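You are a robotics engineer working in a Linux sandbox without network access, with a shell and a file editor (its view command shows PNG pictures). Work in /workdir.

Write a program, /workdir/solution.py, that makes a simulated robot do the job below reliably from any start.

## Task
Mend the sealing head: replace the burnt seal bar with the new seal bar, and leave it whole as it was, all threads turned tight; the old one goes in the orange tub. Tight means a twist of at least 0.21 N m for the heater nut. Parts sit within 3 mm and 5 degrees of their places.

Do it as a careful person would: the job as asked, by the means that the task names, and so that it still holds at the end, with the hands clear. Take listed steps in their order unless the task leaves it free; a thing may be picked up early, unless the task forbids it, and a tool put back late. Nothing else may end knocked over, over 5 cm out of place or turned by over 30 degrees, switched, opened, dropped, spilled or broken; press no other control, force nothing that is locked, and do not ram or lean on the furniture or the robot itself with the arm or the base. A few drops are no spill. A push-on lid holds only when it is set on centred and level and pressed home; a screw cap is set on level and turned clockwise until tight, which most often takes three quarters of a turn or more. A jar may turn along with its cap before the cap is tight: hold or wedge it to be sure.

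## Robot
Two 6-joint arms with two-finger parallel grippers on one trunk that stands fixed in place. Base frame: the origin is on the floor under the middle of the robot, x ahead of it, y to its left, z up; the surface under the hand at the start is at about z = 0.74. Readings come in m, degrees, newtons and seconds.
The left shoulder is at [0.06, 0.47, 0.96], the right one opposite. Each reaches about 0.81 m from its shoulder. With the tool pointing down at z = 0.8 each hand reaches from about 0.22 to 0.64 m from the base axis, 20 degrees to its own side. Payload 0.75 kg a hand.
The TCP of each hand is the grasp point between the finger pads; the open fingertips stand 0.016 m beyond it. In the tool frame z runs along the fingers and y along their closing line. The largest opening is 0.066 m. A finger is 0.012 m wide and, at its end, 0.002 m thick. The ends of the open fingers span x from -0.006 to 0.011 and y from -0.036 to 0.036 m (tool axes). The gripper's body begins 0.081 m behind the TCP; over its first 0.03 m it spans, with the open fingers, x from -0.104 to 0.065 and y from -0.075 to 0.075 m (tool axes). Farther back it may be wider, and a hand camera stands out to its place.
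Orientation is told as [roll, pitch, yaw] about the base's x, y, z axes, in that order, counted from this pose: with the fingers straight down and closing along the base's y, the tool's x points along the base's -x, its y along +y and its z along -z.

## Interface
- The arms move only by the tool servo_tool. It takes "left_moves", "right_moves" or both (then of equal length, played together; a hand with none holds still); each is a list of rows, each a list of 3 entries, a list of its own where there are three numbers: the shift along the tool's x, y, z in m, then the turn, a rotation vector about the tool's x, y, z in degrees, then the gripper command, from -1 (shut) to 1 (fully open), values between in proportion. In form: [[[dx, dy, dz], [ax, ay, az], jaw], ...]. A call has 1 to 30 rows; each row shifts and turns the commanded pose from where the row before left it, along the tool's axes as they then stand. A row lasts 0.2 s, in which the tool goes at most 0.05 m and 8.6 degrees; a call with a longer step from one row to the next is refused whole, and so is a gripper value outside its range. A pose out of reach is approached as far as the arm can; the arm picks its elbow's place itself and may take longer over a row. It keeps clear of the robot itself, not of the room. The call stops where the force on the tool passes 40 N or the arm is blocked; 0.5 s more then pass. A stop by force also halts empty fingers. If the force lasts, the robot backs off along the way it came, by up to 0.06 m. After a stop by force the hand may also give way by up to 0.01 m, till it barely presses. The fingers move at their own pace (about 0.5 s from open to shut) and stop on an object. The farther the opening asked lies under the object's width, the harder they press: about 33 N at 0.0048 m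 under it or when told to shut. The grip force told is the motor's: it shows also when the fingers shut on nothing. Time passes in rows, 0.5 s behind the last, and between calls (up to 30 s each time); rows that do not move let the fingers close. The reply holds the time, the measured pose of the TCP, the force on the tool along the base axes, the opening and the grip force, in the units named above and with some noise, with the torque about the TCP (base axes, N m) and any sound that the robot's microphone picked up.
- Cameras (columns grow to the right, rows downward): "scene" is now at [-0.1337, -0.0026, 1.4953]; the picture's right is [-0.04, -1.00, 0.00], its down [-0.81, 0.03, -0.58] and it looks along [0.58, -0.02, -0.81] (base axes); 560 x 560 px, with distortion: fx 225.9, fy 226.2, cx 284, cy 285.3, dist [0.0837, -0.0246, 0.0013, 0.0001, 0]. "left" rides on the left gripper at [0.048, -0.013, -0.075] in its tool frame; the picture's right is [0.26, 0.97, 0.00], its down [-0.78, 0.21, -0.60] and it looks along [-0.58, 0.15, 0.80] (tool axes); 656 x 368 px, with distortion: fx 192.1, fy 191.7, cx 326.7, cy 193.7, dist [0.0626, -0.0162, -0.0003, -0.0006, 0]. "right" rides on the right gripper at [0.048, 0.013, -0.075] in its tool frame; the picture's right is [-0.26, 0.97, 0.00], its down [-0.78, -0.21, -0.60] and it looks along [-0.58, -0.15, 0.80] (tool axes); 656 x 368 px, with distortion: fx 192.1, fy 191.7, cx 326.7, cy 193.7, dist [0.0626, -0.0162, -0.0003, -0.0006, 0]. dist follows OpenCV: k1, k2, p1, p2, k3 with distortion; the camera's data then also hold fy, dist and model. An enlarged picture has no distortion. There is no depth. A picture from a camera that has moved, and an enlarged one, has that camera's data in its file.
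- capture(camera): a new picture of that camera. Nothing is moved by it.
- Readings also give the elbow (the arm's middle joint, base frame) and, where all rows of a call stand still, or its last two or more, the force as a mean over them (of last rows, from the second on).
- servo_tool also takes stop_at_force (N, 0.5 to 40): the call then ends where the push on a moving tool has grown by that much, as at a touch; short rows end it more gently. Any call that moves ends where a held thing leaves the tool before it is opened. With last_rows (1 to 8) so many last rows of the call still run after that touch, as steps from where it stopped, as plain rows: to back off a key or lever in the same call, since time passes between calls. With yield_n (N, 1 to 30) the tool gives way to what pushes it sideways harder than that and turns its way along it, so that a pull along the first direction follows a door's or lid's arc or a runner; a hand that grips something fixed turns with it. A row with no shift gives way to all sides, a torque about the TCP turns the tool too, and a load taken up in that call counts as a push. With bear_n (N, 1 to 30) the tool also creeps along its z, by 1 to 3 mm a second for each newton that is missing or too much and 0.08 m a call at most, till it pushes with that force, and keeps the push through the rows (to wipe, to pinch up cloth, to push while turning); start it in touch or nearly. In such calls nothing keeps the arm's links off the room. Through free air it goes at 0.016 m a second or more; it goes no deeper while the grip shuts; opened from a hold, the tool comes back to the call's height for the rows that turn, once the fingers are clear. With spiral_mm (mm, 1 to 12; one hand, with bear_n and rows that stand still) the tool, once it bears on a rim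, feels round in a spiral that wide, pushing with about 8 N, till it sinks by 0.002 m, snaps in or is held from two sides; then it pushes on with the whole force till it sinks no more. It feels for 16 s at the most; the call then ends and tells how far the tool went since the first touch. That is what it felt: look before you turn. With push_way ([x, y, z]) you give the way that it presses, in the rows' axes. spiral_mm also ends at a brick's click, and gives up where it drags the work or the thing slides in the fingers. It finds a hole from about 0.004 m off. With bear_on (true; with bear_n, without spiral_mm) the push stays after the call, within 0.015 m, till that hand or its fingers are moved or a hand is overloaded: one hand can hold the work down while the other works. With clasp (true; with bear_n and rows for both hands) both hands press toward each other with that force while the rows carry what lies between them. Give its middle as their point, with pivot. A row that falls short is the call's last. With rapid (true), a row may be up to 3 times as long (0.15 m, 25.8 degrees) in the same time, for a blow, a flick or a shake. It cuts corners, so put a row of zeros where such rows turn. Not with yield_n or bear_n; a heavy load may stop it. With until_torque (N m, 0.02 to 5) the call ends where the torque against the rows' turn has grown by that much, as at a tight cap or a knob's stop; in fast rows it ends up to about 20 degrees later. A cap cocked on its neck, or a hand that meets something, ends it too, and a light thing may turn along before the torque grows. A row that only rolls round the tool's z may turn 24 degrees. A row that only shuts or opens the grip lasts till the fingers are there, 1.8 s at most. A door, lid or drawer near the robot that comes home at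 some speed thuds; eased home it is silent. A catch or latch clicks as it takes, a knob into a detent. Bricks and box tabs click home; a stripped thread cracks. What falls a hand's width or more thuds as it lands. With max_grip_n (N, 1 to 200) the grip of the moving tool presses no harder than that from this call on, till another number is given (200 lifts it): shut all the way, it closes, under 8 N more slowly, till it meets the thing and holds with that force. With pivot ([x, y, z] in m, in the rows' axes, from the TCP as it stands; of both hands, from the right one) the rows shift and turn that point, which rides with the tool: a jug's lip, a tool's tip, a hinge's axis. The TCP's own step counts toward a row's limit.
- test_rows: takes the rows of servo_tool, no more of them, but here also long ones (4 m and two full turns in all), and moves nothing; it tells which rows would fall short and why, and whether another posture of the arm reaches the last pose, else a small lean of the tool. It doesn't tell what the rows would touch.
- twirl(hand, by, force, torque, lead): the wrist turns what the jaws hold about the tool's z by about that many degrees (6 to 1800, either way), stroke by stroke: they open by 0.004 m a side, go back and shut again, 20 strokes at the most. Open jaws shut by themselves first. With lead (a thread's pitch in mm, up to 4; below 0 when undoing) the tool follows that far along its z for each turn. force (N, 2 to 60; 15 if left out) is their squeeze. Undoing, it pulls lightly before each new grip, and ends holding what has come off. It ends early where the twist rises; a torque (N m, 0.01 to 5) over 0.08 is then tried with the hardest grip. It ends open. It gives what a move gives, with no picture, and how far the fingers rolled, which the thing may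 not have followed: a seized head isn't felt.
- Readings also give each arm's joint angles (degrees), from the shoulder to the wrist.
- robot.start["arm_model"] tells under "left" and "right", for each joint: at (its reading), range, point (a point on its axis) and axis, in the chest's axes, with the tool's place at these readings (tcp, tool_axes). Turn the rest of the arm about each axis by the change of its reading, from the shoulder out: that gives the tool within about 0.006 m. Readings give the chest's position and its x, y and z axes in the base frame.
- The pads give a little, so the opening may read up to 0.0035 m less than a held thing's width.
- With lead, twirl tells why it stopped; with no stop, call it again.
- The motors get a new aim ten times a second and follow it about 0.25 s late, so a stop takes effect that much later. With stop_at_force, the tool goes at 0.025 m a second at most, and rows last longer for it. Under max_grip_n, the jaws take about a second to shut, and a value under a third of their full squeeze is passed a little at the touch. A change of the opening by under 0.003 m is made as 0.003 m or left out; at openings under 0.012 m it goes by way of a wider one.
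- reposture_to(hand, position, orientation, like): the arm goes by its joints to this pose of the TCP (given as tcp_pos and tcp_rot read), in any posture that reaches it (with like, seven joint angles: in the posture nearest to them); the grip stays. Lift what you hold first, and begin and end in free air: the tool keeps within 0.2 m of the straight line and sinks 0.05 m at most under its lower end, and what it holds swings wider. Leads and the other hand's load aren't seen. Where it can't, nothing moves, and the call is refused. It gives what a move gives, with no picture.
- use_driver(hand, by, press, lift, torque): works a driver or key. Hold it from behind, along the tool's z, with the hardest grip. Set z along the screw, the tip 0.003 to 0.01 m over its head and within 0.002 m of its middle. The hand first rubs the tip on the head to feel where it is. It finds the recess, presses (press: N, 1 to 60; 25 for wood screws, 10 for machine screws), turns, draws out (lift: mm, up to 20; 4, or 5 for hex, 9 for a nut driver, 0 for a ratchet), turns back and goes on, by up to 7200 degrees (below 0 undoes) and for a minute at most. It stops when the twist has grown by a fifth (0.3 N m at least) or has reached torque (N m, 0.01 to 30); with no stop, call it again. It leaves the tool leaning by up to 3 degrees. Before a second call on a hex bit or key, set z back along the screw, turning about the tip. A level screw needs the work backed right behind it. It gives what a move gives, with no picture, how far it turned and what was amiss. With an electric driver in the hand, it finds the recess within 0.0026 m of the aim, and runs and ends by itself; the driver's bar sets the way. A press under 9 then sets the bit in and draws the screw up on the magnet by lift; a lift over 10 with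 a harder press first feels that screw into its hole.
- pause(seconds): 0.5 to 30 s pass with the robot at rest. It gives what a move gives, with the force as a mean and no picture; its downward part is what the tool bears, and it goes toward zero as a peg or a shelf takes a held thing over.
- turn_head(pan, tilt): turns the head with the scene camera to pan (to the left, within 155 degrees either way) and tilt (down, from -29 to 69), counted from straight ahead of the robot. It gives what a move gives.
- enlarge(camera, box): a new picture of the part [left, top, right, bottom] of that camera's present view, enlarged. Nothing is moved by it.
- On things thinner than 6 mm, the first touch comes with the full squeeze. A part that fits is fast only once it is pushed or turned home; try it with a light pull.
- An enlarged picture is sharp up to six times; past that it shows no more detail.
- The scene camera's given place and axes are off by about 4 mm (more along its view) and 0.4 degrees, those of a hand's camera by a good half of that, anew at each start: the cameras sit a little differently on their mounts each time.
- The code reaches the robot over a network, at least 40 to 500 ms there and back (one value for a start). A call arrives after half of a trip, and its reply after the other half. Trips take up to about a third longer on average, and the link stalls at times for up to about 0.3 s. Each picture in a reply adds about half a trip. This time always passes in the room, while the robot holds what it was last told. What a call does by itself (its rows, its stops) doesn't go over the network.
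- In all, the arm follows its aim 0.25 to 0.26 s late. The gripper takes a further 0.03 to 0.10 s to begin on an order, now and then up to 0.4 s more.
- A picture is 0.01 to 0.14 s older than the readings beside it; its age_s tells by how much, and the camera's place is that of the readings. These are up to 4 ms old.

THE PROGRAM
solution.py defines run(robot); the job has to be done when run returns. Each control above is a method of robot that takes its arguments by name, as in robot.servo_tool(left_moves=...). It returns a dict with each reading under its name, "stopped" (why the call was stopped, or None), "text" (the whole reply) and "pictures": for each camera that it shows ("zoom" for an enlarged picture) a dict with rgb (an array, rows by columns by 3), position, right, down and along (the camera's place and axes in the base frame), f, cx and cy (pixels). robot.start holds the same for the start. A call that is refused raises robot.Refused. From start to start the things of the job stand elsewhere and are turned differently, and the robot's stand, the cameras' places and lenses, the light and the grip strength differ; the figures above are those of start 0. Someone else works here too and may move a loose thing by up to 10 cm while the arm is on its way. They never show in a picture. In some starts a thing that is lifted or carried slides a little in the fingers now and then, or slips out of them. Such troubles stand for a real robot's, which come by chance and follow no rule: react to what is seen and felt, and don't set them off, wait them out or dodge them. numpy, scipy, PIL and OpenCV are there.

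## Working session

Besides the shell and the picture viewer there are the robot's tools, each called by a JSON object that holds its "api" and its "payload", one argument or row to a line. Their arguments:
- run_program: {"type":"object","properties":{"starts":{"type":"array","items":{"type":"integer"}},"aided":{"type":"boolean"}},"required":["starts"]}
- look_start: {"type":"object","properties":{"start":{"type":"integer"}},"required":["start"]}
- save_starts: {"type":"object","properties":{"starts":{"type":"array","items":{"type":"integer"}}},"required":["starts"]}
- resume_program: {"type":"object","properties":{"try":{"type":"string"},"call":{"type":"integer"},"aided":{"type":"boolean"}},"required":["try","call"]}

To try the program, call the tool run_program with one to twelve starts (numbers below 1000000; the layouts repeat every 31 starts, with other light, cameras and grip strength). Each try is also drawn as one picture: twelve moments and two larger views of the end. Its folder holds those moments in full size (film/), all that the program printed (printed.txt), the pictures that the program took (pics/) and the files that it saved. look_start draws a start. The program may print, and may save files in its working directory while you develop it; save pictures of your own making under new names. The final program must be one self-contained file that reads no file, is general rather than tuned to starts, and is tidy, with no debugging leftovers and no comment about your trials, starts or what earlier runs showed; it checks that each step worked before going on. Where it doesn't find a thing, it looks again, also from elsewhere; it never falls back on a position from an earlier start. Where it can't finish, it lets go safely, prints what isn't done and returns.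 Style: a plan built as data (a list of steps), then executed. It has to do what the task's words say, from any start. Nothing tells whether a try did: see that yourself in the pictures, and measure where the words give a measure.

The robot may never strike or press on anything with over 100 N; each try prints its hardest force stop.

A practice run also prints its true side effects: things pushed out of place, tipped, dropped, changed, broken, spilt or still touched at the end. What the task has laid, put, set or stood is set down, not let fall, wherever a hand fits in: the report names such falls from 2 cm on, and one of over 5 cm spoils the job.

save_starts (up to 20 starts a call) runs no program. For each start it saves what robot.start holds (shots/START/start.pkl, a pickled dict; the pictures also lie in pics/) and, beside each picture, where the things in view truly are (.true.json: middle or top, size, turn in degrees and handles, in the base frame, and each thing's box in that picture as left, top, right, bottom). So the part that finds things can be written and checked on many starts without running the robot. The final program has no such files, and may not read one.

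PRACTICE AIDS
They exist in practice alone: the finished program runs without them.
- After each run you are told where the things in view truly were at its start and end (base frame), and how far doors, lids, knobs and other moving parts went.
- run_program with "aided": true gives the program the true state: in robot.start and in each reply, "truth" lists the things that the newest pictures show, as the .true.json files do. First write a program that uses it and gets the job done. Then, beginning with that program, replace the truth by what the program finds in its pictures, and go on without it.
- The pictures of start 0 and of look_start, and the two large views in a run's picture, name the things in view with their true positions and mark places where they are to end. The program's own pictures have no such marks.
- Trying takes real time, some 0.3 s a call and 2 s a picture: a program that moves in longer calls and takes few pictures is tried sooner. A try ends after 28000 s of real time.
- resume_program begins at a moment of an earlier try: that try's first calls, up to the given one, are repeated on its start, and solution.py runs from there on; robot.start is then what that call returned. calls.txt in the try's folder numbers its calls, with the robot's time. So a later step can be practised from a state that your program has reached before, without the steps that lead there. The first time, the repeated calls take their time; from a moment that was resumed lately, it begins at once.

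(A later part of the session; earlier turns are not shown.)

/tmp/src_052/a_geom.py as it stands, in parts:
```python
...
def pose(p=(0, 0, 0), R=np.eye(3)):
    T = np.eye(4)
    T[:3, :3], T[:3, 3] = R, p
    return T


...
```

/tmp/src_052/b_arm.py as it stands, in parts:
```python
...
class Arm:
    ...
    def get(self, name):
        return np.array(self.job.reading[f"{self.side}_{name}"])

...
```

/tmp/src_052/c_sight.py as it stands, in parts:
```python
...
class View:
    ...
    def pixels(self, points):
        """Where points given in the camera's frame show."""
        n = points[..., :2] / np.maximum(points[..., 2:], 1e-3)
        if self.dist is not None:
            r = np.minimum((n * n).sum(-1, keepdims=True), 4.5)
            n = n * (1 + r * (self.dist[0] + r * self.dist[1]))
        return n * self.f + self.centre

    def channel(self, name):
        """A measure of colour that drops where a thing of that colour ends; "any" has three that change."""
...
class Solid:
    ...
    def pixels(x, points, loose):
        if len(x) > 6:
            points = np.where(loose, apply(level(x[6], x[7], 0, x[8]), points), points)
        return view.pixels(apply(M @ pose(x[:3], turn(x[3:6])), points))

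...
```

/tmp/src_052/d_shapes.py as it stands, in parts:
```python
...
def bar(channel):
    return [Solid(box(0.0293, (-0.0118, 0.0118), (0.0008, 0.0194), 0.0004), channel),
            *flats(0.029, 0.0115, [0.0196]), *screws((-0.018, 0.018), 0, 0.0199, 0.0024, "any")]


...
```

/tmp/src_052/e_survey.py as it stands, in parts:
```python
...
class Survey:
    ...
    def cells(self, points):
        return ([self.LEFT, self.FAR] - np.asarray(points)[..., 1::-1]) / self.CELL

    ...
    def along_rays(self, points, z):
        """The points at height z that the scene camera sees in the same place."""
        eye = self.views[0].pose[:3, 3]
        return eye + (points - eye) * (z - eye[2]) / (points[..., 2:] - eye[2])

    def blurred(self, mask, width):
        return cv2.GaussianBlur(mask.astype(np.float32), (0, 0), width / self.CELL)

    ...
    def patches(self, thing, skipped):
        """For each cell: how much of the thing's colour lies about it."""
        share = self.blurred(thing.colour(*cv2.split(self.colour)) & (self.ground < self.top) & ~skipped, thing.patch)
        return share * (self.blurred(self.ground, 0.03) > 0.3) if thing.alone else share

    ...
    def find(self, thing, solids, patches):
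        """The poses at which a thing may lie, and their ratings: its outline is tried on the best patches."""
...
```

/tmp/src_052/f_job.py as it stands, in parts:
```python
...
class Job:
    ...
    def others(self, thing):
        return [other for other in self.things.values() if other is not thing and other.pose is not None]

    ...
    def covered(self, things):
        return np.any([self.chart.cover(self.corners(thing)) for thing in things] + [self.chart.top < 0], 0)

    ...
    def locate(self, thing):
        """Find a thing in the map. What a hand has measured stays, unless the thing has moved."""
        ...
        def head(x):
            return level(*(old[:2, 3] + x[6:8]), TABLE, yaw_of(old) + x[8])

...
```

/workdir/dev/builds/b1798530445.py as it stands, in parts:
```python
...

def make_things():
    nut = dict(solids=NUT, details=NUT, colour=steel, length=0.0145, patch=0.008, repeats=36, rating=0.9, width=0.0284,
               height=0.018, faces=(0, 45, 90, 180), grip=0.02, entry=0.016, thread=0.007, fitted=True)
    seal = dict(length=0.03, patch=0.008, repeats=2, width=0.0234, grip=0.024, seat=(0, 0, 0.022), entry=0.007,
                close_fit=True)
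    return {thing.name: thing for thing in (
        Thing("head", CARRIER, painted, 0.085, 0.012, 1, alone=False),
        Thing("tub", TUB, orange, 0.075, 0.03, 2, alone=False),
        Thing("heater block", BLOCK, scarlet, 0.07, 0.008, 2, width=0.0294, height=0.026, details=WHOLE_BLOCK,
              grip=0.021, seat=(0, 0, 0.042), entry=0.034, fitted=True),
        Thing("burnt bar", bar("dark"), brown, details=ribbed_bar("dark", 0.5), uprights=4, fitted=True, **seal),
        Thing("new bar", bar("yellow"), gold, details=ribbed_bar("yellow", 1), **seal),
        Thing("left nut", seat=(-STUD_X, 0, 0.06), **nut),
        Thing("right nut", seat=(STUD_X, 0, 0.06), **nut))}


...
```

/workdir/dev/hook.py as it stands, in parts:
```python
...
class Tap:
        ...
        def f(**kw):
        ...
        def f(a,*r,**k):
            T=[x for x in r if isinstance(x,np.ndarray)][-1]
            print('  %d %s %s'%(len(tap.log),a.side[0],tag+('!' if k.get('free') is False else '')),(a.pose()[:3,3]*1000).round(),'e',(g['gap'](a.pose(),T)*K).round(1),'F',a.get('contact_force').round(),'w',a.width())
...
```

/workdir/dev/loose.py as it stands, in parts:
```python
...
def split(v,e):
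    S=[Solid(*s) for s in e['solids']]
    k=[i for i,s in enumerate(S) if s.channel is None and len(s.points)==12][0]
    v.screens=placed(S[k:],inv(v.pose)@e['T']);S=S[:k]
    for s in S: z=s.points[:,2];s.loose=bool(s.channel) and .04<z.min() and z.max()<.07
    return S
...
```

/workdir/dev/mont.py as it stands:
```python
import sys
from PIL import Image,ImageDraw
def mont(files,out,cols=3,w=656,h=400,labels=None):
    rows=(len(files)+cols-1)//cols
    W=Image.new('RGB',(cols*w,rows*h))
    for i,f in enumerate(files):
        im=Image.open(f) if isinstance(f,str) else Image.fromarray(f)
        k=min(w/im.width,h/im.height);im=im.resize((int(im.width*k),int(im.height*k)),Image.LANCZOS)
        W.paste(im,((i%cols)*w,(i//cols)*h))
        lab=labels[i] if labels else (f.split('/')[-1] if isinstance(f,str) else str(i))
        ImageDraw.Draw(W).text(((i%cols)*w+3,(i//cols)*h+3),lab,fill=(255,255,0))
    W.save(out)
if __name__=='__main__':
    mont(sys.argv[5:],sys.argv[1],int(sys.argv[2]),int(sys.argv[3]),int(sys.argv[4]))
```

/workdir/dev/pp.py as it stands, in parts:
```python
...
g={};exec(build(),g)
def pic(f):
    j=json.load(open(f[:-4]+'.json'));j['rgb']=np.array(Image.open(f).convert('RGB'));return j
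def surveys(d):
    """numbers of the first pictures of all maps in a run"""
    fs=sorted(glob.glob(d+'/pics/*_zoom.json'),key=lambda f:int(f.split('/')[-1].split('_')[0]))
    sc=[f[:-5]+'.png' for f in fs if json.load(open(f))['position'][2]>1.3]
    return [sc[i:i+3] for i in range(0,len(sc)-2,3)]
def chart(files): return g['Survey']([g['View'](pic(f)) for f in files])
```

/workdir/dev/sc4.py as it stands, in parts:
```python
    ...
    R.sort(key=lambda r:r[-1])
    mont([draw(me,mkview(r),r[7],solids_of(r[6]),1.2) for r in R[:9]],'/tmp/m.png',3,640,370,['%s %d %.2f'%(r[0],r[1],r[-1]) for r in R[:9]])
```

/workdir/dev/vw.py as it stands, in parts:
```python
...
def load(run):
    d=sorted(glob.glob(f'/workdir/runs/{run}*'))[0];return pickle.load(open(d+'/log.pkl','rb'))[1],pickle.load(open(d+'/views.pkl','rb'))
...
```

View /workdir/runs/053_start149/film.png

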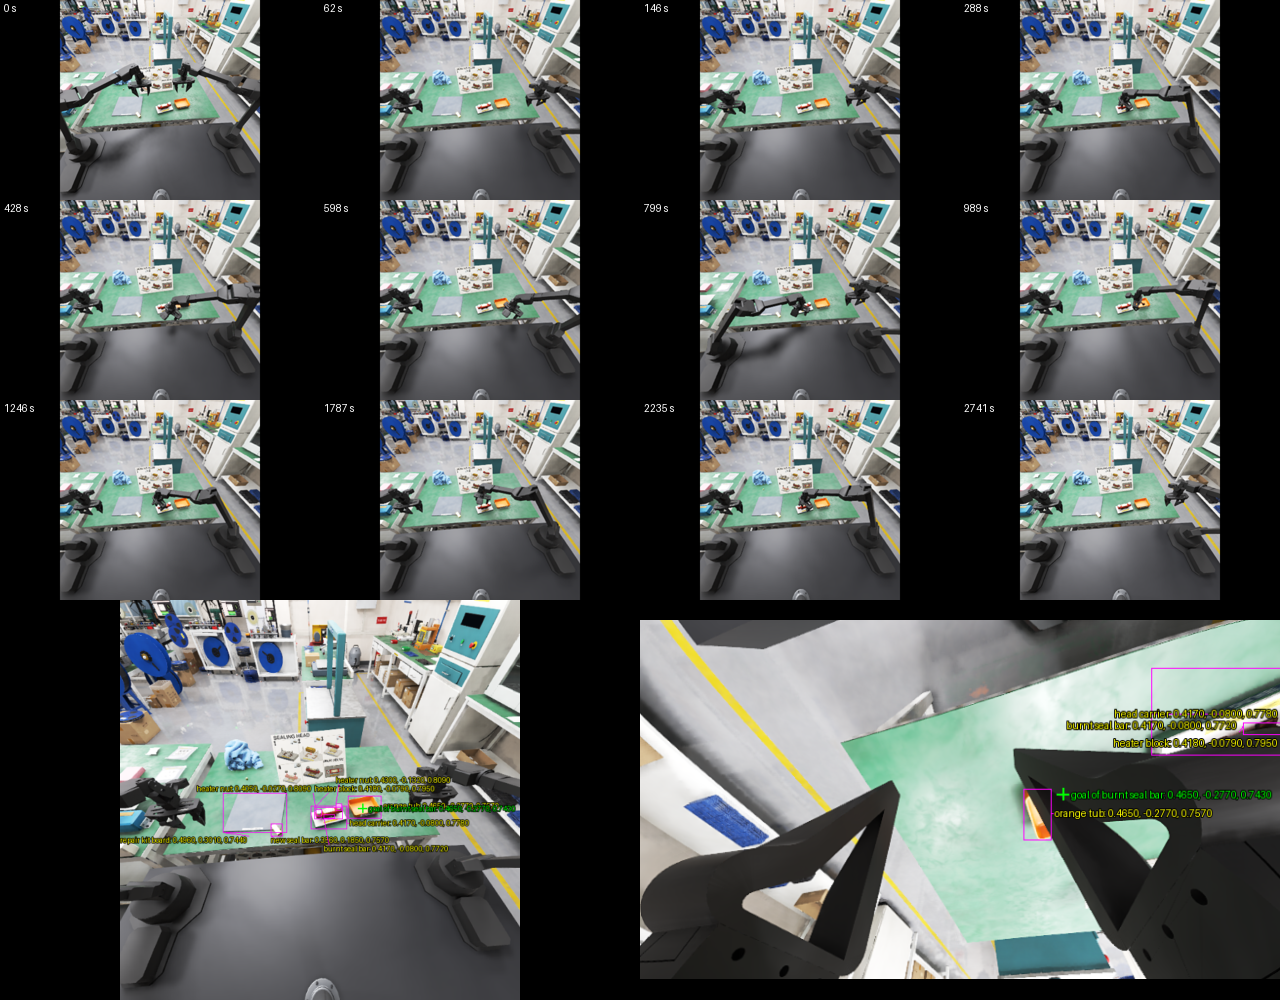

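```bash
cd /workdir/dev; cat pp.py | head -60; ls; python3 mont.py /tmp/m.jpg 3 520 420 ../runs/053_start149/pics/00[789]_zoom.png ../runs/053_start149/pics/010_zoom.png ../runs/053_start149/pics/013_zoom.png ../runs/053_start149/pics/016_zoom.png
```

```text
"""helpers for the pictures of plain runs"""
import sys,json,glob,numpy as np
from PIL import Image
sys.path.insert(0,'/workdir/dev')
from hook import build,draw
g={};exec(build(),g)
def pic(f):
    j=json.load(open(f[:-4]+'.json'));j['rgb']=np.array(Image.open(f).convert('RGB'));return j
def surveys(d):
    """numbers of the first pictures of all maps in a run"""
    fs=sorted(glob.glob(d+'/pics/*_zoom.json'),key=lambda f:int(f.split('/')[-1].split('_')[0]))
    sc=[f[:-5]+'.png' for f in fs if json.load(open(f))['position'][2]>1.3]
    return [sc[i:i+3] for i in range(0,len(sc)-2,3)]
def chart(files): return g['Survey']([g['View'](pic(f)) for f in files])
G.pkl
Ms.pkl
Ms2.pkl
Ms3.pkl
__pycache__
a.png
b.png
ba.py
blk1.py
blk2.py
blk3.py
builds
c.png
cal.py
cam1.py
cam2.py
ch1.py
ch2.py
ctl.py
dk1.py
drift.py
drift2.py
dry.py
ds.py
e1.py
e2.py
e3.py
e4.py
ed.py
ex1.py
ex2.py
ex3.py
ex4.py
ex5.py
ex6.py
ex7.py
ex8.py
exp.py
exv.py
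fm.py
hd1.py
hd2.py
hook.py
ins.py
jl.py
job.py
jr.py
kin.py
lagreg.py
lay.py
lg.py
lg2.py
lint.py
loose.py
lr2.py
mk.py
mkx.py
model.py
mont.py
pl.py
pp.py
rex.py
rise.py
rise2.py
rise3.py
rp.py
sc1.py
sc2.py
sc3.py
sc4.py
sc5.py
sc6.py
seat.py
slips.py
st.py
st1.pkl
sv.py
sv2.py
sv3.py
sv4.py
t1.py
t10.py
t11.py
t12.py
t13.py
t14.py
t15.py
t16.py
t17.py
t18.py
t2.py
t3.py
t4.py
t5.py
t6.py
t7.py
t8.py
t9.py
tb.py
test_bar.py
tt.py
tub1.py
tub2.py
tub3.py
tub4.py
tubds.py
un1.py
un2.py
vis.py
vw.py
x_cam.py
x_col.py
x_ledge.py
x_rep.py
x_spi.py
x_strip.py
x_strip2.py
x_wig.py
yaw.py
z12.png
z14.png
z7.png
```

View /tmp/m.jpg

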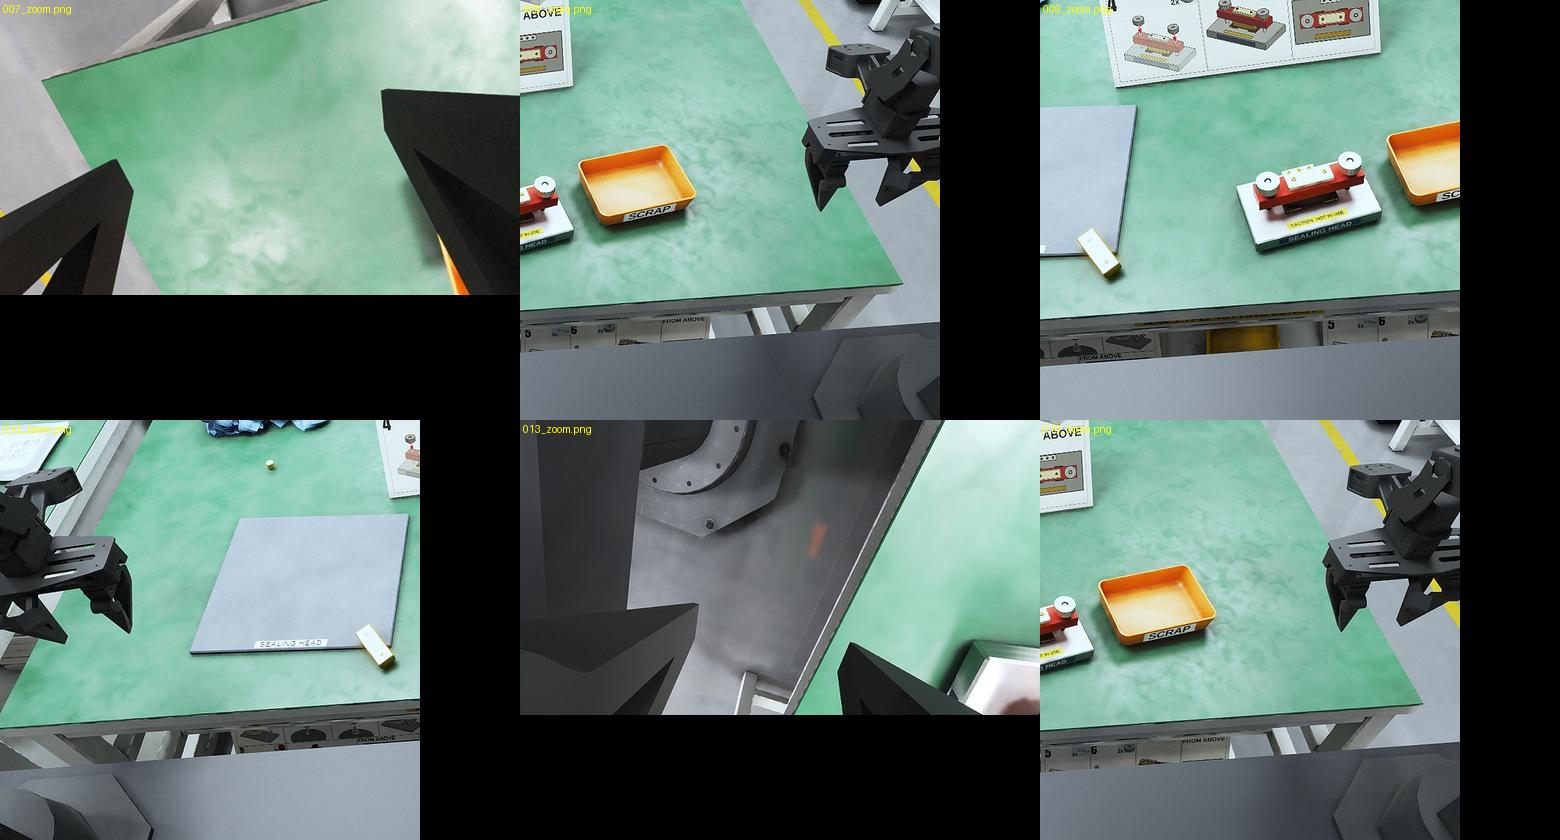

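```bash
cd /workdir/dev; cat > f1.py <<'E'
from pp import *
import cv2
for s in (149,150):
    d=f'../runs/053_start{s}';S=surveys(d);print(s,len(S),[f[0].split('/')[-1][:4] for f in S])
E
python3 f1.py; ls ../runs/053_start150/pics | grep png | tr '\n' ' ' | sed 's/_zoom.png//g'
```

```text
149 9 ['008_', '016_', '178_', '252_', '263_', '373_', '442_', '454_', '636_']
150 17 ['008_', '131_', '237_', '262_', '287_', '316_', '324_', '471_', '487_', '502_', '518_', '535_', '550_', '566_', '583_', '599_', '615_']
000_left.png 000_right.png 000_scene.png 003 007 008 009 010 013 015 026 032 034 043 044 052 053 063 064 072 073 083 084 094 095 105 106 115 116 125 126 131 132 133 136 138 144 148 153 158 160 165 166 173 174 182 183 189 190 199 200 207 208 216 217 223 224 232 233 237 238 239 242 244 250 253 259 262 263 264 267 269 275 279 284 287 288 289 292 294 302 305 307 313 316 317 318 320 324 325 326 329 331 333 337 338 340 341 343 344 348 349 351 352 354 355 360 361 363 364 366 367 371 372 374 375 377 378 383 385 387 391 393 395 400 402 404 407 410 412 419 421 423 426 428 430 436 438 440 447 449 451 456 458 462 464 466 471 472 473 475 477 487 488 489 491 493 502 503 504 506 508 518 519 520 523 525 535 536 537 539 541 550 551 552 554 556 566 567 568 571 573 583 584 585 587 589 599 600 601 603 605 615 616 617 620 622 
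```

```bash
cd /workdir/dev; P=../runs/053_start150/pics; python3 mont.py /tmp/m.jpg 4 400 330 $P/{009,010,317,320,325,329,331,333,464,466,475,477}_zoom.png
```

```text
(no output)
```

View /tmp/m.jpg

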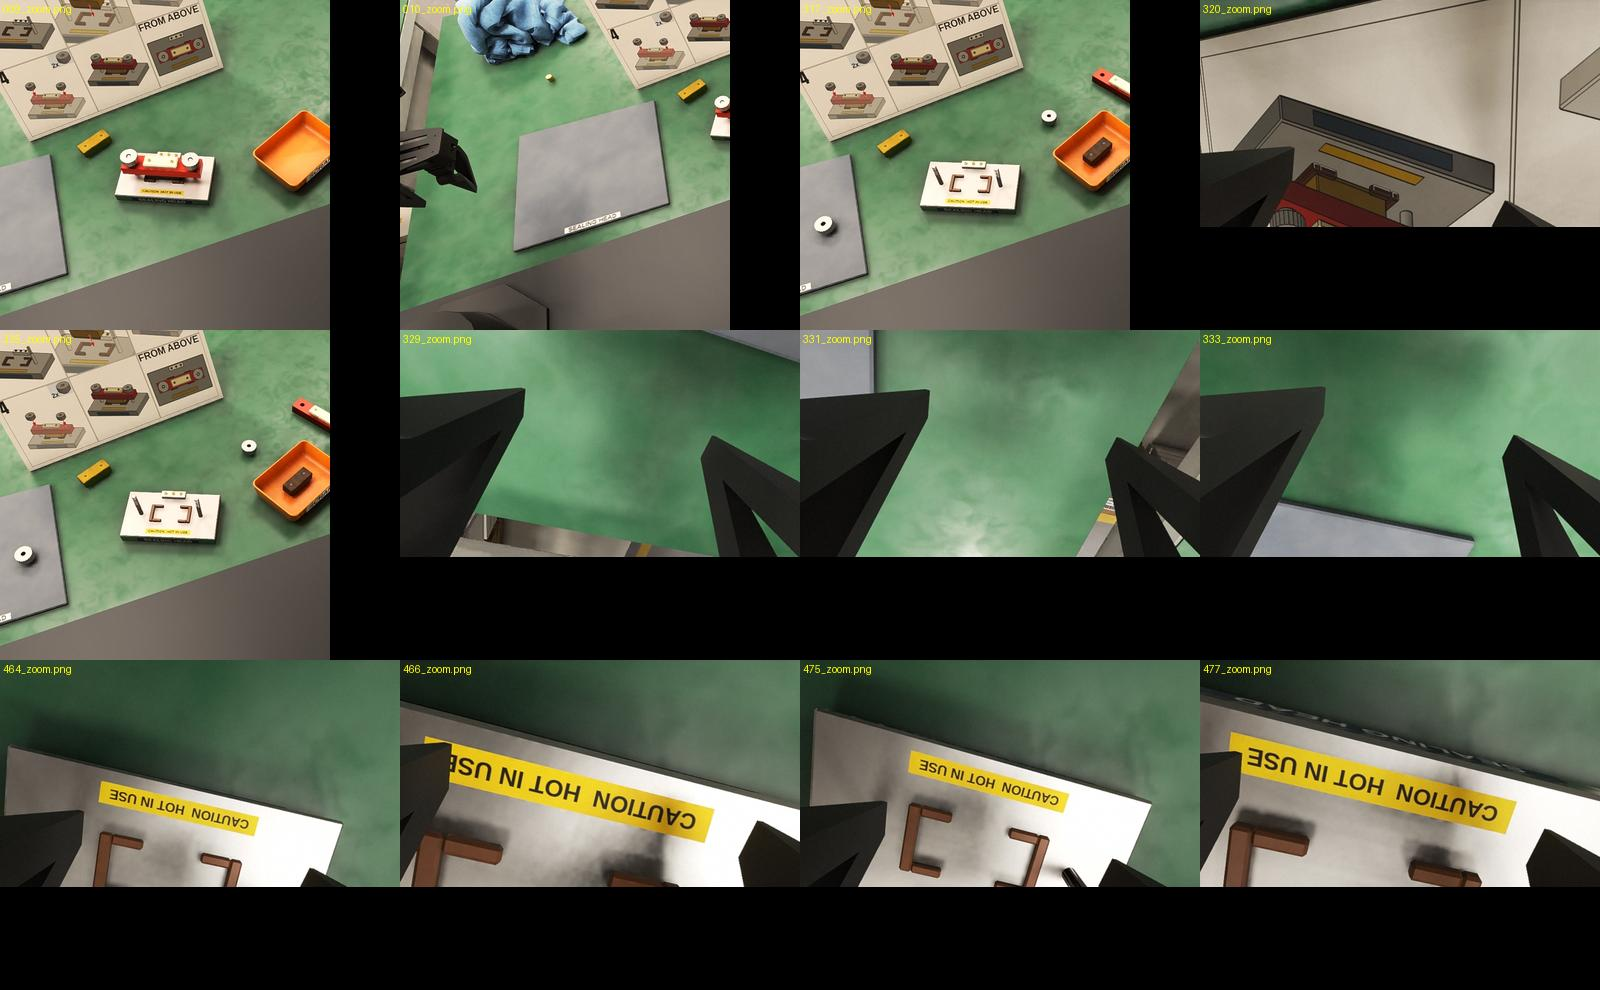

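```bash
cd /workdir/dev; cat > f1.py <<'E'
from pp import *
import cv2,time
ims=[]
for s,true in ((149,(0.356,0.185)),(150,(0.504,0.11))):
    d=f'../runs/053_start{s}';S=surveys(d);C=chart(S[0])
    J=g['Job'].__new__(g['Job']);J.things=g['make_things']();J.head,J.tub=J.things['head'],J.things['tub'];J.chart=C;J.clutter=False
    t0=time.time();J.locate(J.head);J.locate(J.tub);bar=J.things['new bar']
    P=C.patches(bar,J.covered(J.others(bar)));P0=P.copy()
    print(s,J.head.pose[:2,3],J.tub.pose[:2,3],[(T[:2,3].round(3),round(float(r),2)) for T,r in C.find(bar,bar.solids,P)],time.time()-t0)
    c=C.cells(C.along_rays(np.r_[true,0.76],0.74)).round().astype(int);print(' colour',C.colour[c[1],c[0]],'patch',P0[c[1],c[0]],'ground',C.blurred(C.ground,.03)[c[1],c[0]])
    col=np.clip(C.colour*[150,300,300]+128,0,255).astype(np.uint8)
    m=np.dstack([C.top*80+np.clip(P0*400,0,175),C.green*200,C.ground*120]).astype(np.uint8)
    ims.append(np.hstack([col,m[...,::-1]]))
cv2.imwrite('/tmp/m.png',cv2.resize(np.vstack(ims),None,fx=1.3,fy=1.3))
E
python3 f1.py; for d in ../runs/*/pics; do [ -f $d/008_zoom.png ] && echo -n "$(basename $(dirname $d)) "; done; ls ../shots | tr '\n' ' '
```

```text
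149 [ 0.42 -0.08] [ 0.46 -0.27] [(array([0.24, 0.  ]), 0.67), (array([0.24, 0.08]), 0.61), (array([0.34, 0.18]), 0.43), (array([ 0.26, -0.06]), 0.41), (array([0.26, 0.11]), 0.41), (array([0.34, 0.18]), 0.34)] 22.277989387512207
 colour [ 0.79 -0.04  0.01] patch 0.043747187 ground 0.6206911
150 [ 0.37 -0.  ] [ 0.34 -0.25] [(array([ 0.69, -0.14]), 0.81), (array([ 0.64, -0.11]), 0.85), (array([0.64, 0.04]), 0.93), (array([0.63, 0.01]), 0.7), (array([0.56, 0.16]), 0.68), (array([0.56, 0.12]), 0.64)] 25.019662618637085
 colour [ 0.44  0.23 -0.53] patch 0.8731259 ground 0.69043505
052_start129 052_start130 052_start132 052_start138 052_start139 052_start140 052_start141 052_start142 053_start143 053_start144 053_start145 053_start146 053_start147 053_start148 053_start149 053_start150 053_start151 053_start152 0 1 10 11 12 13 14 15 16 17 18 19 2 20 21 22 23 24 25 26 27 28 29 3 30 4 5 6 7 8 9 
```

View /tmp/m.png

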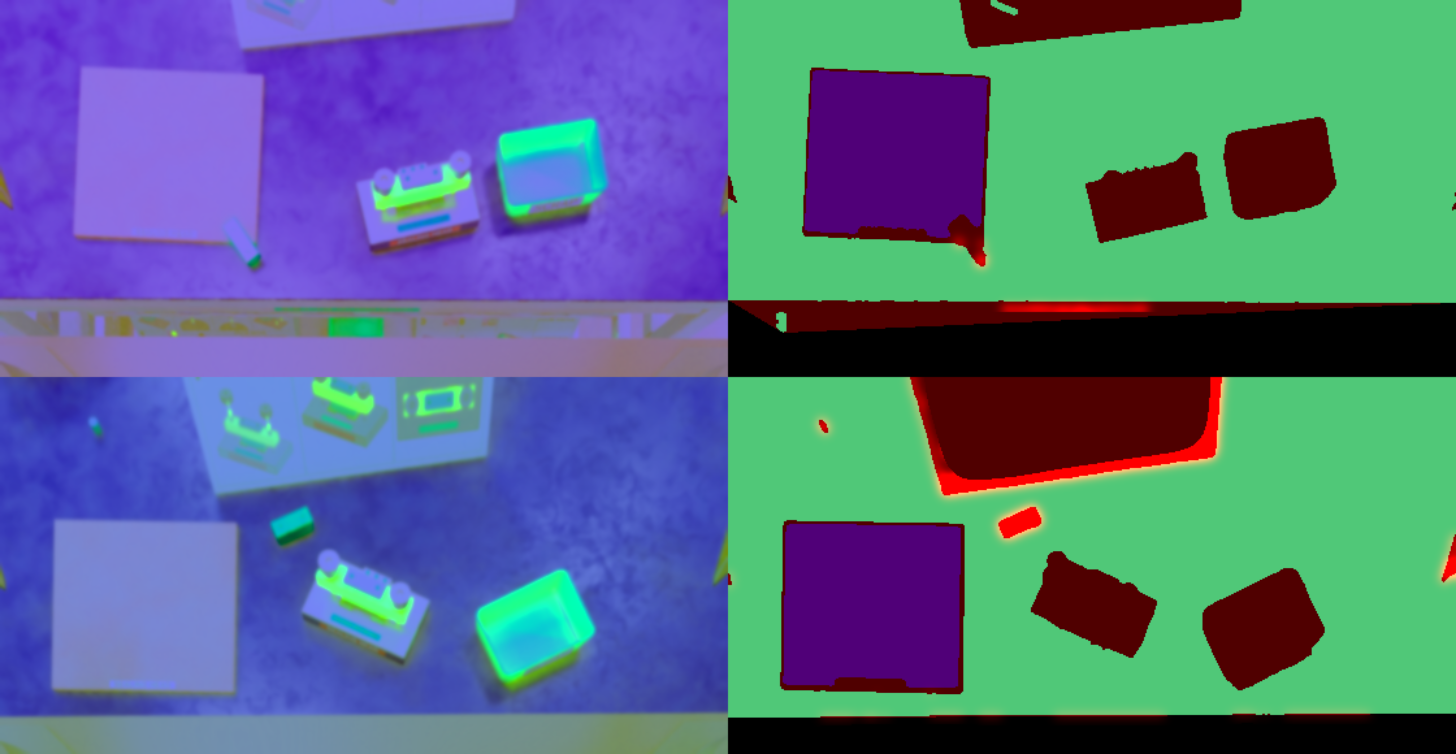

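{"api": "save_starts", "payload": {
  "starts": [2000,2001,2002,2003,2004,2005,2006,2007,2008,2009,2010,2011,2012,2013,2014,2015,2016,2017,2018,2019]
}}

```text
shots/2000: start.pkl, pics/000_scene.true.json, pics/000_right.true.json, pics/000_left.true.json
shots/2001: start.pkl, pics/000_scene.true.json, pics/000_right.true.json, pics/000_left.true.json
shots/2002: start.pkl, pics/000_scene.true.json, pics/000_right.true.json, pics/000_left.true.json
shots/2003: start.pkl, pics/000_scene.true.json, pics/000_right.true.json, pics/000_left.true.json
shots/2004: start.pkl, pics/000_scene.true.json, pics/000_right.true.json, pics/000_left.true.json
shots/2005: start.pkl, pics/000_scene.true.json, pics/000_right.true.json, pics/000_left.true.json
shots/2006: start.pkl, pics/000_scene.true.json, pics/000_right.true.json, pics/000_left.true.json
shots/2007: start.pkl, pics/000_scene.true.json, pics/000_right.true.json, pics/000_left.true.json
shots/2008: start.pkl, pics/000_scene.true.json, pics/000_right.true.json, pics/000_left.true.json
shots/2009: start.pkl, pics/000_scene.true.json, pics/000_right.true.json, pics/000_left.true.json
shots/2010: start.pkl, pics/000_scene.true.json, pics/000_right.true.json, pics/000_left.true.json
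shots/2011: start.pkl, pics/000_scene.true.json, pics/000_right.true.json, pics/000_left.true.json
shots/2012: start.pkl, pics/000_scene.true.json, pics/000_right.true.json, pics/000_left.true.json
shots/2013: start.pkl, pics/000_scene.true.json, pics/000_right.true.json, pics/000_left.true.json
shots/2014: start.pkl, pics/000_scene.true.json, pics/000_right.true.json, pics/000_left.true.json
shots/2015: start.pkl, pics/000_scene.true.json, pics/000_right.true.json, pics/000_left.true.json
shots/2016: start.pkl, pics/000_scene.true.json, pics/000_right.true.json, pics/000_left.true.json
shots/2017: start.pkl, pics/000_scene.true.json, pics/000_right.true.json, pics/000_left.true.json
shots/2018: start.pkl, pics/000_scene.true.json, pics/000_right.true.json, pics/000_left.true.json
shots/2019: start.pkl, pics/000_scene.true.json, pics/000_right.true.json, pics/000_left.true.json
```

```bash
cd /workdir; ls shots/2000 shots/2000/pics; python3 -c "
import json;d=json.load(open('shots/2000/pics/000_scene.true.json'));print(str(d)[:900])"; uptime; ps aux --sort=-%cpu | head -4 | cut -c1-150
```

```text
shots/2000:
pics
start.pkl

shots/2000/pics:
000_left.json
000_left.png
000_left.true.json
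000_right.json
000_right.png
000_right.true.json
000_scene.json
000_scene.png
000_scene.true.json
{'time_s': 0.0, 'things': [{'name': 'head carrier', 'centre': [0.446, 0.045, 0.778], 'size': [0.17, 0.096, 0.076], 'yaw': -59.0, 'tilt': 0, 'foot_top_z': [0.74, 0.816], 'box': [230, 219, 279, 257]}, {'name': 'new seal bar', 'centre': [0.311, 0.196, 0.75], 'size': [0.06, 0.024, 0.02], 'yaw': 144.0, 'tilt': 0, 'foot_top_z': [0.74, 0.76], 'box': [209, 262, 225, 278]}, {'name': 'heater block', 'centre': [0.446, 0.045, 0.795], 'size': [0.14, 0.03, 0.026], 'yaw': -59.0, 'tilt': 0, 'foot_top_z': [0.782, 0.808], 'box': [236, 221, 271, 244]}, {'name': 'heater nut', 'centre': [0.418, 0.091, 0.809], 'size': [0.029, 0.029, 0.018], 'yaw': -59.0, 'tilt': 0, 'foot_top_z': [0.8, 0.818], 'box': [237, 230, 246, 238]}, {'name': 'heater nut', 'centre': [0.474, -0.002, 0.809], 'size': [0.029, 0.029, 0.018], 'yaw': -59.0, 'tilt': 0, 'foot_top_z': [0.8, 0.818], 'box': [261, 216, 269, 225]}, {'name': 'burnt sea
 10:34:10 up  2:55,  0 users,  load average: 0.14, 0.30, 0.53
USER       PID %CPU %MEM    VSZ   RSS TTY      STAT START   TIME COMMAND
root       429  1.0  0.0      0     0 ?        I    07:38   1:49 [kdamond.0]
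root         1  0.9  0.3  66128 13780 ?        S<Ll 07:38   1:42 /process_api --firecracker-init --addr 0.0.0.0:2024 --max-ws-buffer-size 32768 --bloc
```

{"api": "save_starts", "payload": {
  "starts": [2020,2021,2022,2023,2024,2025,2026,2027,2028,2029,2030,2031,2032,2033,2034,2035,2036,2037,2038,2039]
}}

```text
shots/2020: start.pkl, pics/000_scene.true.json, pics/000_right.true.json, pics/000_left.true.json
shots/2021: start.pkl, pics/000_scene.true.json, pics/000_right.true.json, pics/000_left.true.json
shots/2022: start.pkl, pics/000_scene.true.json, pics/000_right.true.json, pics/000_left.true.json
shots/2023: start.pkl, pics/000_scene.true.json, pics/000_right.true.json, pics/000_left.true.json
shots/2024: start.pkl, pics/000_scene.true.json, pics/000_right.true.json, pics/000_left.true.json
shots/2025: start.pkl, pics/000_scene.true.json, pics/000_right.true.json, pics/000_left.true.json
shots/2026: start.pkl, pics/000_scene.true.json, pics/000_right.true.json, pics/000_left.true.json
shots/2027: start.pkl, pics/000_scene.true.json, pics/000_right.true.json, pics/000_left.true.json
shots/2028: start.pkl, pics/000_scene.true.json, pics/000_right.true.json, pics/000_left.true.json
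shots/2029: start.pkl, pics/000_scene.true.json, pics/000_right.true.json, pics/000_left.true.json
shots/2030: start.pkl, pics/000_scene.true.json, pics/000_right.true.json, pics/000_left.true.json
shots/2031: start.pkl, pics/000_scene.true.json, pics/000_right.true.json, pics/000_left.true.json
shots/2032: start.pkl, pics/000_scene.true.json, pics/000_right.true.json, pics/000_left.true.json
shots/2033: start.pkl, pics/000_scene.true.json, pics/000_right.true.json, pics/000_left.true.json
shots/2034: start.pkl, pics/000_scene.true.json, pics/000_right.true.json, pics/000_left.true.json
shots/2035: start.pkl, pics/000_scene.true.json, pics/000_right.true.json, pics/000_left.true.json
shots/2036: start.pkl, pics/000_scene.true.json, pics/000_right.true.json, pics/000_left.true.json
shots/2037: start.pkl, pics/000_scene.true.json, pics/000_right.true.json, pics/000_left.true.json
shots/2038: start.pkl, pics/000_scene.true.json, pics/000_right.true.json, pics/000_left.true.json
shots/2039: start.pkl, pics/000_scene.true.json, pics/000_right.true.json, pics/000_left.true.json
```

{"api": "save_starts", "payload": {
  "starts": [2040,2041,2042,2043,2044,2045,2046,2047,2048,2049,2050,2051,2052,2053,2054,2055,2056,2057,2058,2059]
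}}

```text
shots/2040: start.pkl, pics/000_scene.true.json, pics/000_right.true.json, pics/000_left.true.json
shots/2041: start.pkl, pics/000_scene.true.json, pics/000_right.true.json, pics/000_left.true.json
shots/2042: start.pkl, pics/000_scene.true.json, pics/000_right.true.json, pics/000_left.true.json
shots/2043: start.pkl, pics/000_scene.true.json, pics/000_right.true.json, pics/000_left.true.json
shots/2044: start.pkl, pics/000_scene.true.json, pics/000_right.true.json, pics/000_left.true.json
shots/2045: start.pkl, pics/000_scene.true.json, pics/000_right.true.json, pics/000_left.true.json
shots/2046: start.pkl, pics/000_scene.true.json, pics/000_right.true.json, pics/000_left.true.json
shots/2047: start.pkl, pics/000_scene.true.json, pics/000_right.true.json, pics/000_left.true.json
shots/2048: start.pkl, pics/000_scene.true.json, pics/000_right.true.json, pics/000_left.true.json
shots/2049: start.pkl, pics/000_scene.true.json, pics/000_right.true.json, pics/000_left.true.json
shots/2050: start.pkl, pics/000_scene.true.json, pics/000_right.true.json, pics/000_left.true.json
shots/2051: start.pkl, pics/000_scene.true.json, pics/000_right.true.json, pics/000_left.true.json
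shots/2052: start.pkl, pics/000_scene.true.json, pics/000_right.true.json, pics/000_left.true.json
shots/2053: start.pkl, pics/000_scene.true.json, pics/000_right.true.json, pics/000_left.true.json
shots/2054: start.pkl, pics/000_scene.true.json, pics/000_right.true.json, pics/000_left.true.json
shots/2055: start.pkl, pics/000_scene.true.json, pics/000_right.true.json, pics/000_left.true.json
shots/2056: start.pkl, pics/000_scene.true.json, pics/000_right.true.json, pics/000_left.true.json
shots/2057: start.pkl, pics/000_scene.true.json, pics/000_right.true.json, pics/000_left.true.json
shots/2058: start.pkl, pics/000_scene.true.json, pics/000_right.true.json, pics/000_left.true.json
shots/2059: start.pkl, pics/000_scene.true.json, pics/000_right.true.json, pics/000_left.true.json
```

{"api": "save_starts", "payload": {
  "starts": [2060,2061,2062,2063,2064,2065,2066,2067,2068,2069,2070,2071,2072,2073,2074,2075,2076,2077,2078,2079]
}}

```text
shots/2060: start.pkl, pics/000_scene.true.json, pics/000_right.true.json, pics/000_left.true.json
shots/2061: start.pkl, pics/000_scene.true.json, pics/000_right.true.json, pics/000_left.true.json
shots/2062: start.pkl, pics/000_scene.true.json, pics/000_right.true.json, pics/000_left.true.json
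shots/2063: start.pkl, pics/000_scene.true.json, pics/000_right.true.json, pics/000_left.true.json
shots/2064: start.pkl, pics/000_scene.true.json, pics/000_right.true.json, pics/000_left.true.json
shots/2065: start.pkl, pics/000_scene.true.json, pics/000_right.true.json, pics/000_left.true.json
shots/2066: start.pkl, pics/000_scene.true.json, pics/000_right.true.json, pics/000_left.true.json
shots/2067: start.pkl, pics/000_scene.true.json, pics/000_right.true.json, pics/000_left.true.json
shots/2068: start.pkl, pics/000_scene.true.json, pics/000_right.true.json, pics/000_left.true.json
shots/2069: start.pkl, pics/000_scene.true.json, pics/000_right.true.json, pics/000_left.true.json
shots/2070: start.pkl, pics/000_scene.true.json, pics/000_right.true.json, pics/000_left.true.json
shots/2071: start.pkl, pics/000_scene.true.json, pics/000_right.true.json, pics/000_left.true.json
shots/2072: start.pkl, pics/000_scene.true.json, pics/000_right.true.json, pics/000_left.true.json
shots/2073: start.pkl, pics/000_scene.true.json, pics/000_right.true.json, pics/000_left.true.json
shots/2074: start.pkl, pics/000_scene.true.json, pics/000_right.true.json, pics/000_left.true.json
shots/2075: start.pkl, pics/000_scene.true.json, pics/000_right.true.json, pics/000_left.true.json
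shots/2076: start.pkl, pics/000_scene.true.json, pics/000_right.true.json, pics/000_left.true.json
shots/2077: start.pkl, pics/000_scene.true.json, pics/000_right.true.json, pics/000_left.true.json
shots/2078: start.pkl, pics/000_scene.true.json, pics/000_right.true.json, pics/000_left.true.json
shots/2079: start.pkl, pics/000_scene.true.json, pics/000_right.true.json, pics/000_left.true.json
```

{"api": "save_starts", "payload": {
  "starts": [2080,2081,2082,2083,2084,2085,2086,2087,2088,2089,2090,2091,2092,2093,2094,2095,2096,2097,2098,2099]
}}

```text
shots/2080: start.pkl, pics/000_scene.true.json, pics/000_right.true.json, pics/000_left.true.json
shots/2081: start.pkl, pics/000_scene.true.json, pics/000_right.true.json, pics/000_left.true.json
shots/2082: start.pkl, pics/000_scene.true.json, pics/000_right.true.json, pics/000_left.true.json
shots/2083: start.pkl, pics/000_scene.true.json, pics/000_right.true.json, pics/000_left.true.json
shots/2084: start.pkl, pics/000_scene.true.json, pics/000_right.true.json, pics/000_left.true.json
shots/2085: start.pkl, pics/000_scene.true.json, pics/000_right.true.json, pics/000_left.true.json
shots/2086: start.pkl, pics/000_scene.true.json, pics/000_right.true.json, pics/000_left.true.json
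shots/2087: start.pkl, pics/000_scene.true.json, pics/000_right.true.json, pics/000_left.true.json
shots/2088: start.pkl, pics/000_scene.true.json, pics/000_right.true.json, pics/000_left.true.json
shots/2089: start.pkl, pics/000_scene.true.json, pics/000_right.true.json, pics/000_left.true.json
shots/2090: start.pkl, pics/000_scene.true.json, pics/000_right.true.json, pics/000_left.true.json
shots/2091: start.pkl, pics/000_scene.true.json, pics/000_right.true.json, pics/000_left.true.json
shots/2092: start.pkl, pics/000_scene.true.json, pics/000_right.true.json, pics/000_left.true.json
shots/2093: start.pkl, pics/000_scene.true.json, pics/000_right.true.json, pics/000_left.true.json
shots/2094: start.pkl, pics/000_scene.true.json, pics/000_right.true.json, pics/000_left.true.json
shots/2095: start.pkl, pics/000_scene.true.json, pics/000_right.true.json, pics/000_left.true.json
shots/2096: start.pkl, pics/000_scene.true.json, pics/000_right.true.json, pics/000_left.true.json
shots/2097: start.pkl, pics/000_scene.true.json, pics/000_right.true.json, pics/000_left.true.json
shots/2098: start.pkl, pics/000_scene.true.json, pics/000_right.true.json, pics/000_left.true.json
shots/2099: start.pkl, pics/000_scene.true.json, pics/000_right.true.json, pics/000_left.true.json
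```

{"api": "save_starts", "payload": {
  "starts": [2100,2101,2102,2103,2104,2105,2106,2107,2108,2109,2110,2111,2112,2113,2114,2115,2116,2117,2118,2119]
}}

```text
shots/2100: start.pkl, pics/000_scene.true.json, pics/000_right.true.json, pics/000_left.true.json
shots/2101: start.pkl, pics/000_scene.true.json, pics/000_right.true.json, pics/000_left.true.json
shots/2102: start.pkl, pics/000_scene.true.json, pics/000_right.true.json, pics/000_left.true.json
shots/2103: start.pkl, pics/000_scene.true.json, pics/000_right.true.json, pics/000_left.true.json
shots/2104: start.pkl, pics/000_scene.true.json, pics/000_right.true.json, pics/000_left.true.json
shots/2105: start.pkl, pics/000_scene.true.json, pics/000_right.true.json, pics/000_left.true.json
shots/2106: start.pkl, pics/000_scene.true.json, pics/000_right.true.json, pics/000_left.true.json
shots/2107: start.pkl, pics/000_scene.true.json, pics/000_right.true.json, pics/000_left.true.json
shots/2108: start.pkl, pics/000_scene.true.json, pics/000_right.true.json, pics/000_left.true.json
shots/2109: start.pkl, pics/000_scene.true.json, pics/000_right.true.json, pics/000_left.true.json
shots/2110: start.pkl, pics/000_scene.true.json, pics/000_right.true.json, pics/000_left.true.json
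shots/2111: start.pkl, pics/000_scene.true.json, pics/000_right.true.json, pics/000_left.true.json
shots/2112: start.pkl, pics/000_scene.true.json, pics/000_right.true.json, pics/000_left.true.json
shots/2113: start.pkl, pics/000_scene.true.json, pics/000_right.true.json, pics/000_left.true.json
shots/2114: start.pkl, pics/000_scene.true.json, pics/000_right.true.json, pics/000_left.true.json
shots/2115: start.pkl, pics/000_scene.true.json, pics/000_right.true.json, pics/000_left.true.json
shots/2116: start.pkl, pics/000_scene.true.json, pics/000_right.true.json, pics/000_left.true.json
shots/2117: start.pkl, pics/000_scene.true.json, pics/000_right.true.json, pics/000_left.true.json
shots/2118: start.pkl, pics/000_scene.true.json, pics/000_right.true.json, pics/000_left.true.json
shots/2119: start.pkl, pics/000_scene.true.json, pics/000_right.true.json, pics/000_left.true.json
```

{"api": "save_starts", "payload": {
  "starts": [2120,2121,2122,2123,2124,2125,2126,2127,2128,2129,2130,2131,2132,2133,2134,2135,2136,2137,2138,2139]
}}

```text
shots/2120: start.pkl, pics/000_scene.true.json, pics/000_right.true.json, pics/000_left.true.json
shots/2121: start.pkl, pics/000_scene.true.json, pics/000_right.true.json, pics/000_left.true.json
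shots/2122: start.pkl, pics/000_scene.true.json, pics/000_right.true.json, pics/000_left.true.json
shots/2123: start.pkl, pics/000_scene.true.json, pics/000_right.true.json, pics/000_left.true.json
shots/2124: start.pkl, pics/000_scene.true.json, pics/000_right.true.json, pics/000_left.true.json
shots/2125: start.pkl, pics/000_scene.true.json, pics/000_right.true.json, pics/000_left.true.json
shots/2126: start.pkl, pics/000_scene.true.json, pics/000_right.true.json, pics/000_left.true.json
shots/2127: start.pkl, pics/000_scene.true.json, pics/000_right.true.json, pics/000_left.true.json
shots/2128: start.pkl, pics/000_scene.true.json, pics/000_right.true.json, pics/000_left.true.json
shots/2129: start.pkl, pics/000_scene.true.json, pics/000_right.true.json, pics/000_left.true.json
shots/2130: start.pkl, pics/000_scene.true.json, pics/000_right.true.json, pics/000_left.true.json
shots/2131: start.pkl, pics/000_scene.true.json, pics/000_right.true.json, pics/000_left.true.json
shots/2132: start.pkl, pics/000_scene.true.json, pics/000_right.true.json, pics/000_left.true.json
shots/2133: start.pkl, pics/000_scene.true.json, pics/000_right.true.json, pics/000_left.true.json
shots/2134: start.pkl, pics/000_scene.true.json, pics/000_right.true.json, pics/000_left.true.json
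shots/2135: start.pkl, pics/000_scene.true.json, pics/000_right.true.json, pics/000_left.true.json
shots/2136: start.pkl, pics/000_scene.true.json, pics/000_right.true.json, pics/000_left.true.json
shots/2137: start.pkl, pics/000_scene.true.json, pics/000_right.true.json, pics/000_left.true.json
shots/2138: start.pkl, pics/000_scene.true.json, pics/000_right.true.json, pics/000_left.true.json
shots/2139: start.pkl, pics/000_scene.true.json, pics/000_right.true.json, pics/000_left.true.json
```

```bash
cd /workdir/dev; cat > f2.py <<'E'
from pp import *
import cv2,pickle
R=[]
for s in list(range(31))+list(range(2000,2140)):
    f=f'../shots/{s}/pics/000_scene.png'
    try: v=g['View'](pic(f))
    except Exception as e: continue
    T={t['name']:t for t in json.load(open(f[:-4]+'.true.json'))['things']}
    def col(p):
        uv=v.pixels(g['apply'](g['inv'](v.pose),np.array(p,float)[None]));return np.median(g['sample'](v.channel('any'),uv)[0],0)
    if 'repair kit board' not in T: continue
    b=T['repair kit board']['centre'];board=col([[b[0]+x,b[1]+y,.748] for x in np.linspace(-.08,.08,7) for y in np.linspace(-.08,.08,7)])
    n=T.get('new seal bar');bar=col([np.array(n['centre'])+[0,0,.008]]*2) if n else np.full(3,np.nan)
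    R.append([s,*board,*bar])
R=np.array(R);np.set_printoptions(precision=2,suppress=True,linewidth=160)
print(len(R));print(np.nanpercentile(R[:,1:],[0,2,10,50,90,98,100],axis=0))
for k,name in ((1,'board light'),(2,'board red'),(3,'board blue'),(6,'bar blue')):
    o=np.argsort(np.nan_to_num(R[:,k],nan=np.nanmedian(R[:,k])));print(name,'lo',[(int(R[i,0]),round(float(R[i,k]),2)) for i in o[:7]],'hi',[(int(R[i,0]),round(float(R[i,k]),2)) for i in o[-7:]])
pickle.dump(R,open('/tmp/R.pkl','wb'))
E
python3 f2.py
```

```text
164
[[ 0.39 -0.06 -0.03 -0.22 -0.03 -0.54]
 [ 0.45 -0.06 -0.01  0.07 -0.01 -0.51]
 [ 0.54 -0.04 -0.    0.48  0.   -0.48]
 [ 0.62 -0.01  0.02  0.65  0.03 -0.34]
 [ 0.7   0.01  0.05  0.77  0.11 -0.09]
 [ 0.73  0.03  0.06  0.8   0.15 -0.02]
 [ 0.81  0.03  0.07  0.81  0.18 -0.  ]]
board light lo [(2101, 0.39), (2025, 0.42), (22, 0.44), (2019, 0.45), (2057, 0.46), (2073, 0.5), (10, 0.51)] hi [(12, 0.72), (2115, 0.73), (14, 0.73), (2016, 0.73), (2095, 0.73), (2082, 0.76), (2103, 0.81)]
board red lo [(2015, -0.06), (24, -0.06), (2068, -0.06), (2106, -0.06), (2090, -0.06), (2101, -0.05), (2041, -0.05)] hi [(2135, 0.02), (2104, 0.02), (2075, 0.02), (2131, 0.03), (10, 0.03), (2019, 0.03), (2122, 0.03)]
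board blue lo [(2104, -0.03), (2, -0.02), (2075, -0.01), (2009, -0.01), (2083, -0.01), (2076, -0.01), (2079, -0.01)] hi [(2077, 0.06), (2068, 0.06), (2086, 0.06), (19, 0.06), (2005, 0.06), (2085, 0.06), (2020, 0.07)]
bar blue lo [(2109, -0.54), (2076, -0.52), (2034, -0.51), (2019, -0.51), (2105, -0.51), (2104, -0.51), (2012, -0.5)] hi [(4, -0.03), (25, -0.03), (2040, -0.03), (2009, -0.01), (2102, -0.0), (2095, -0.0), (2071, -0.0)]
```

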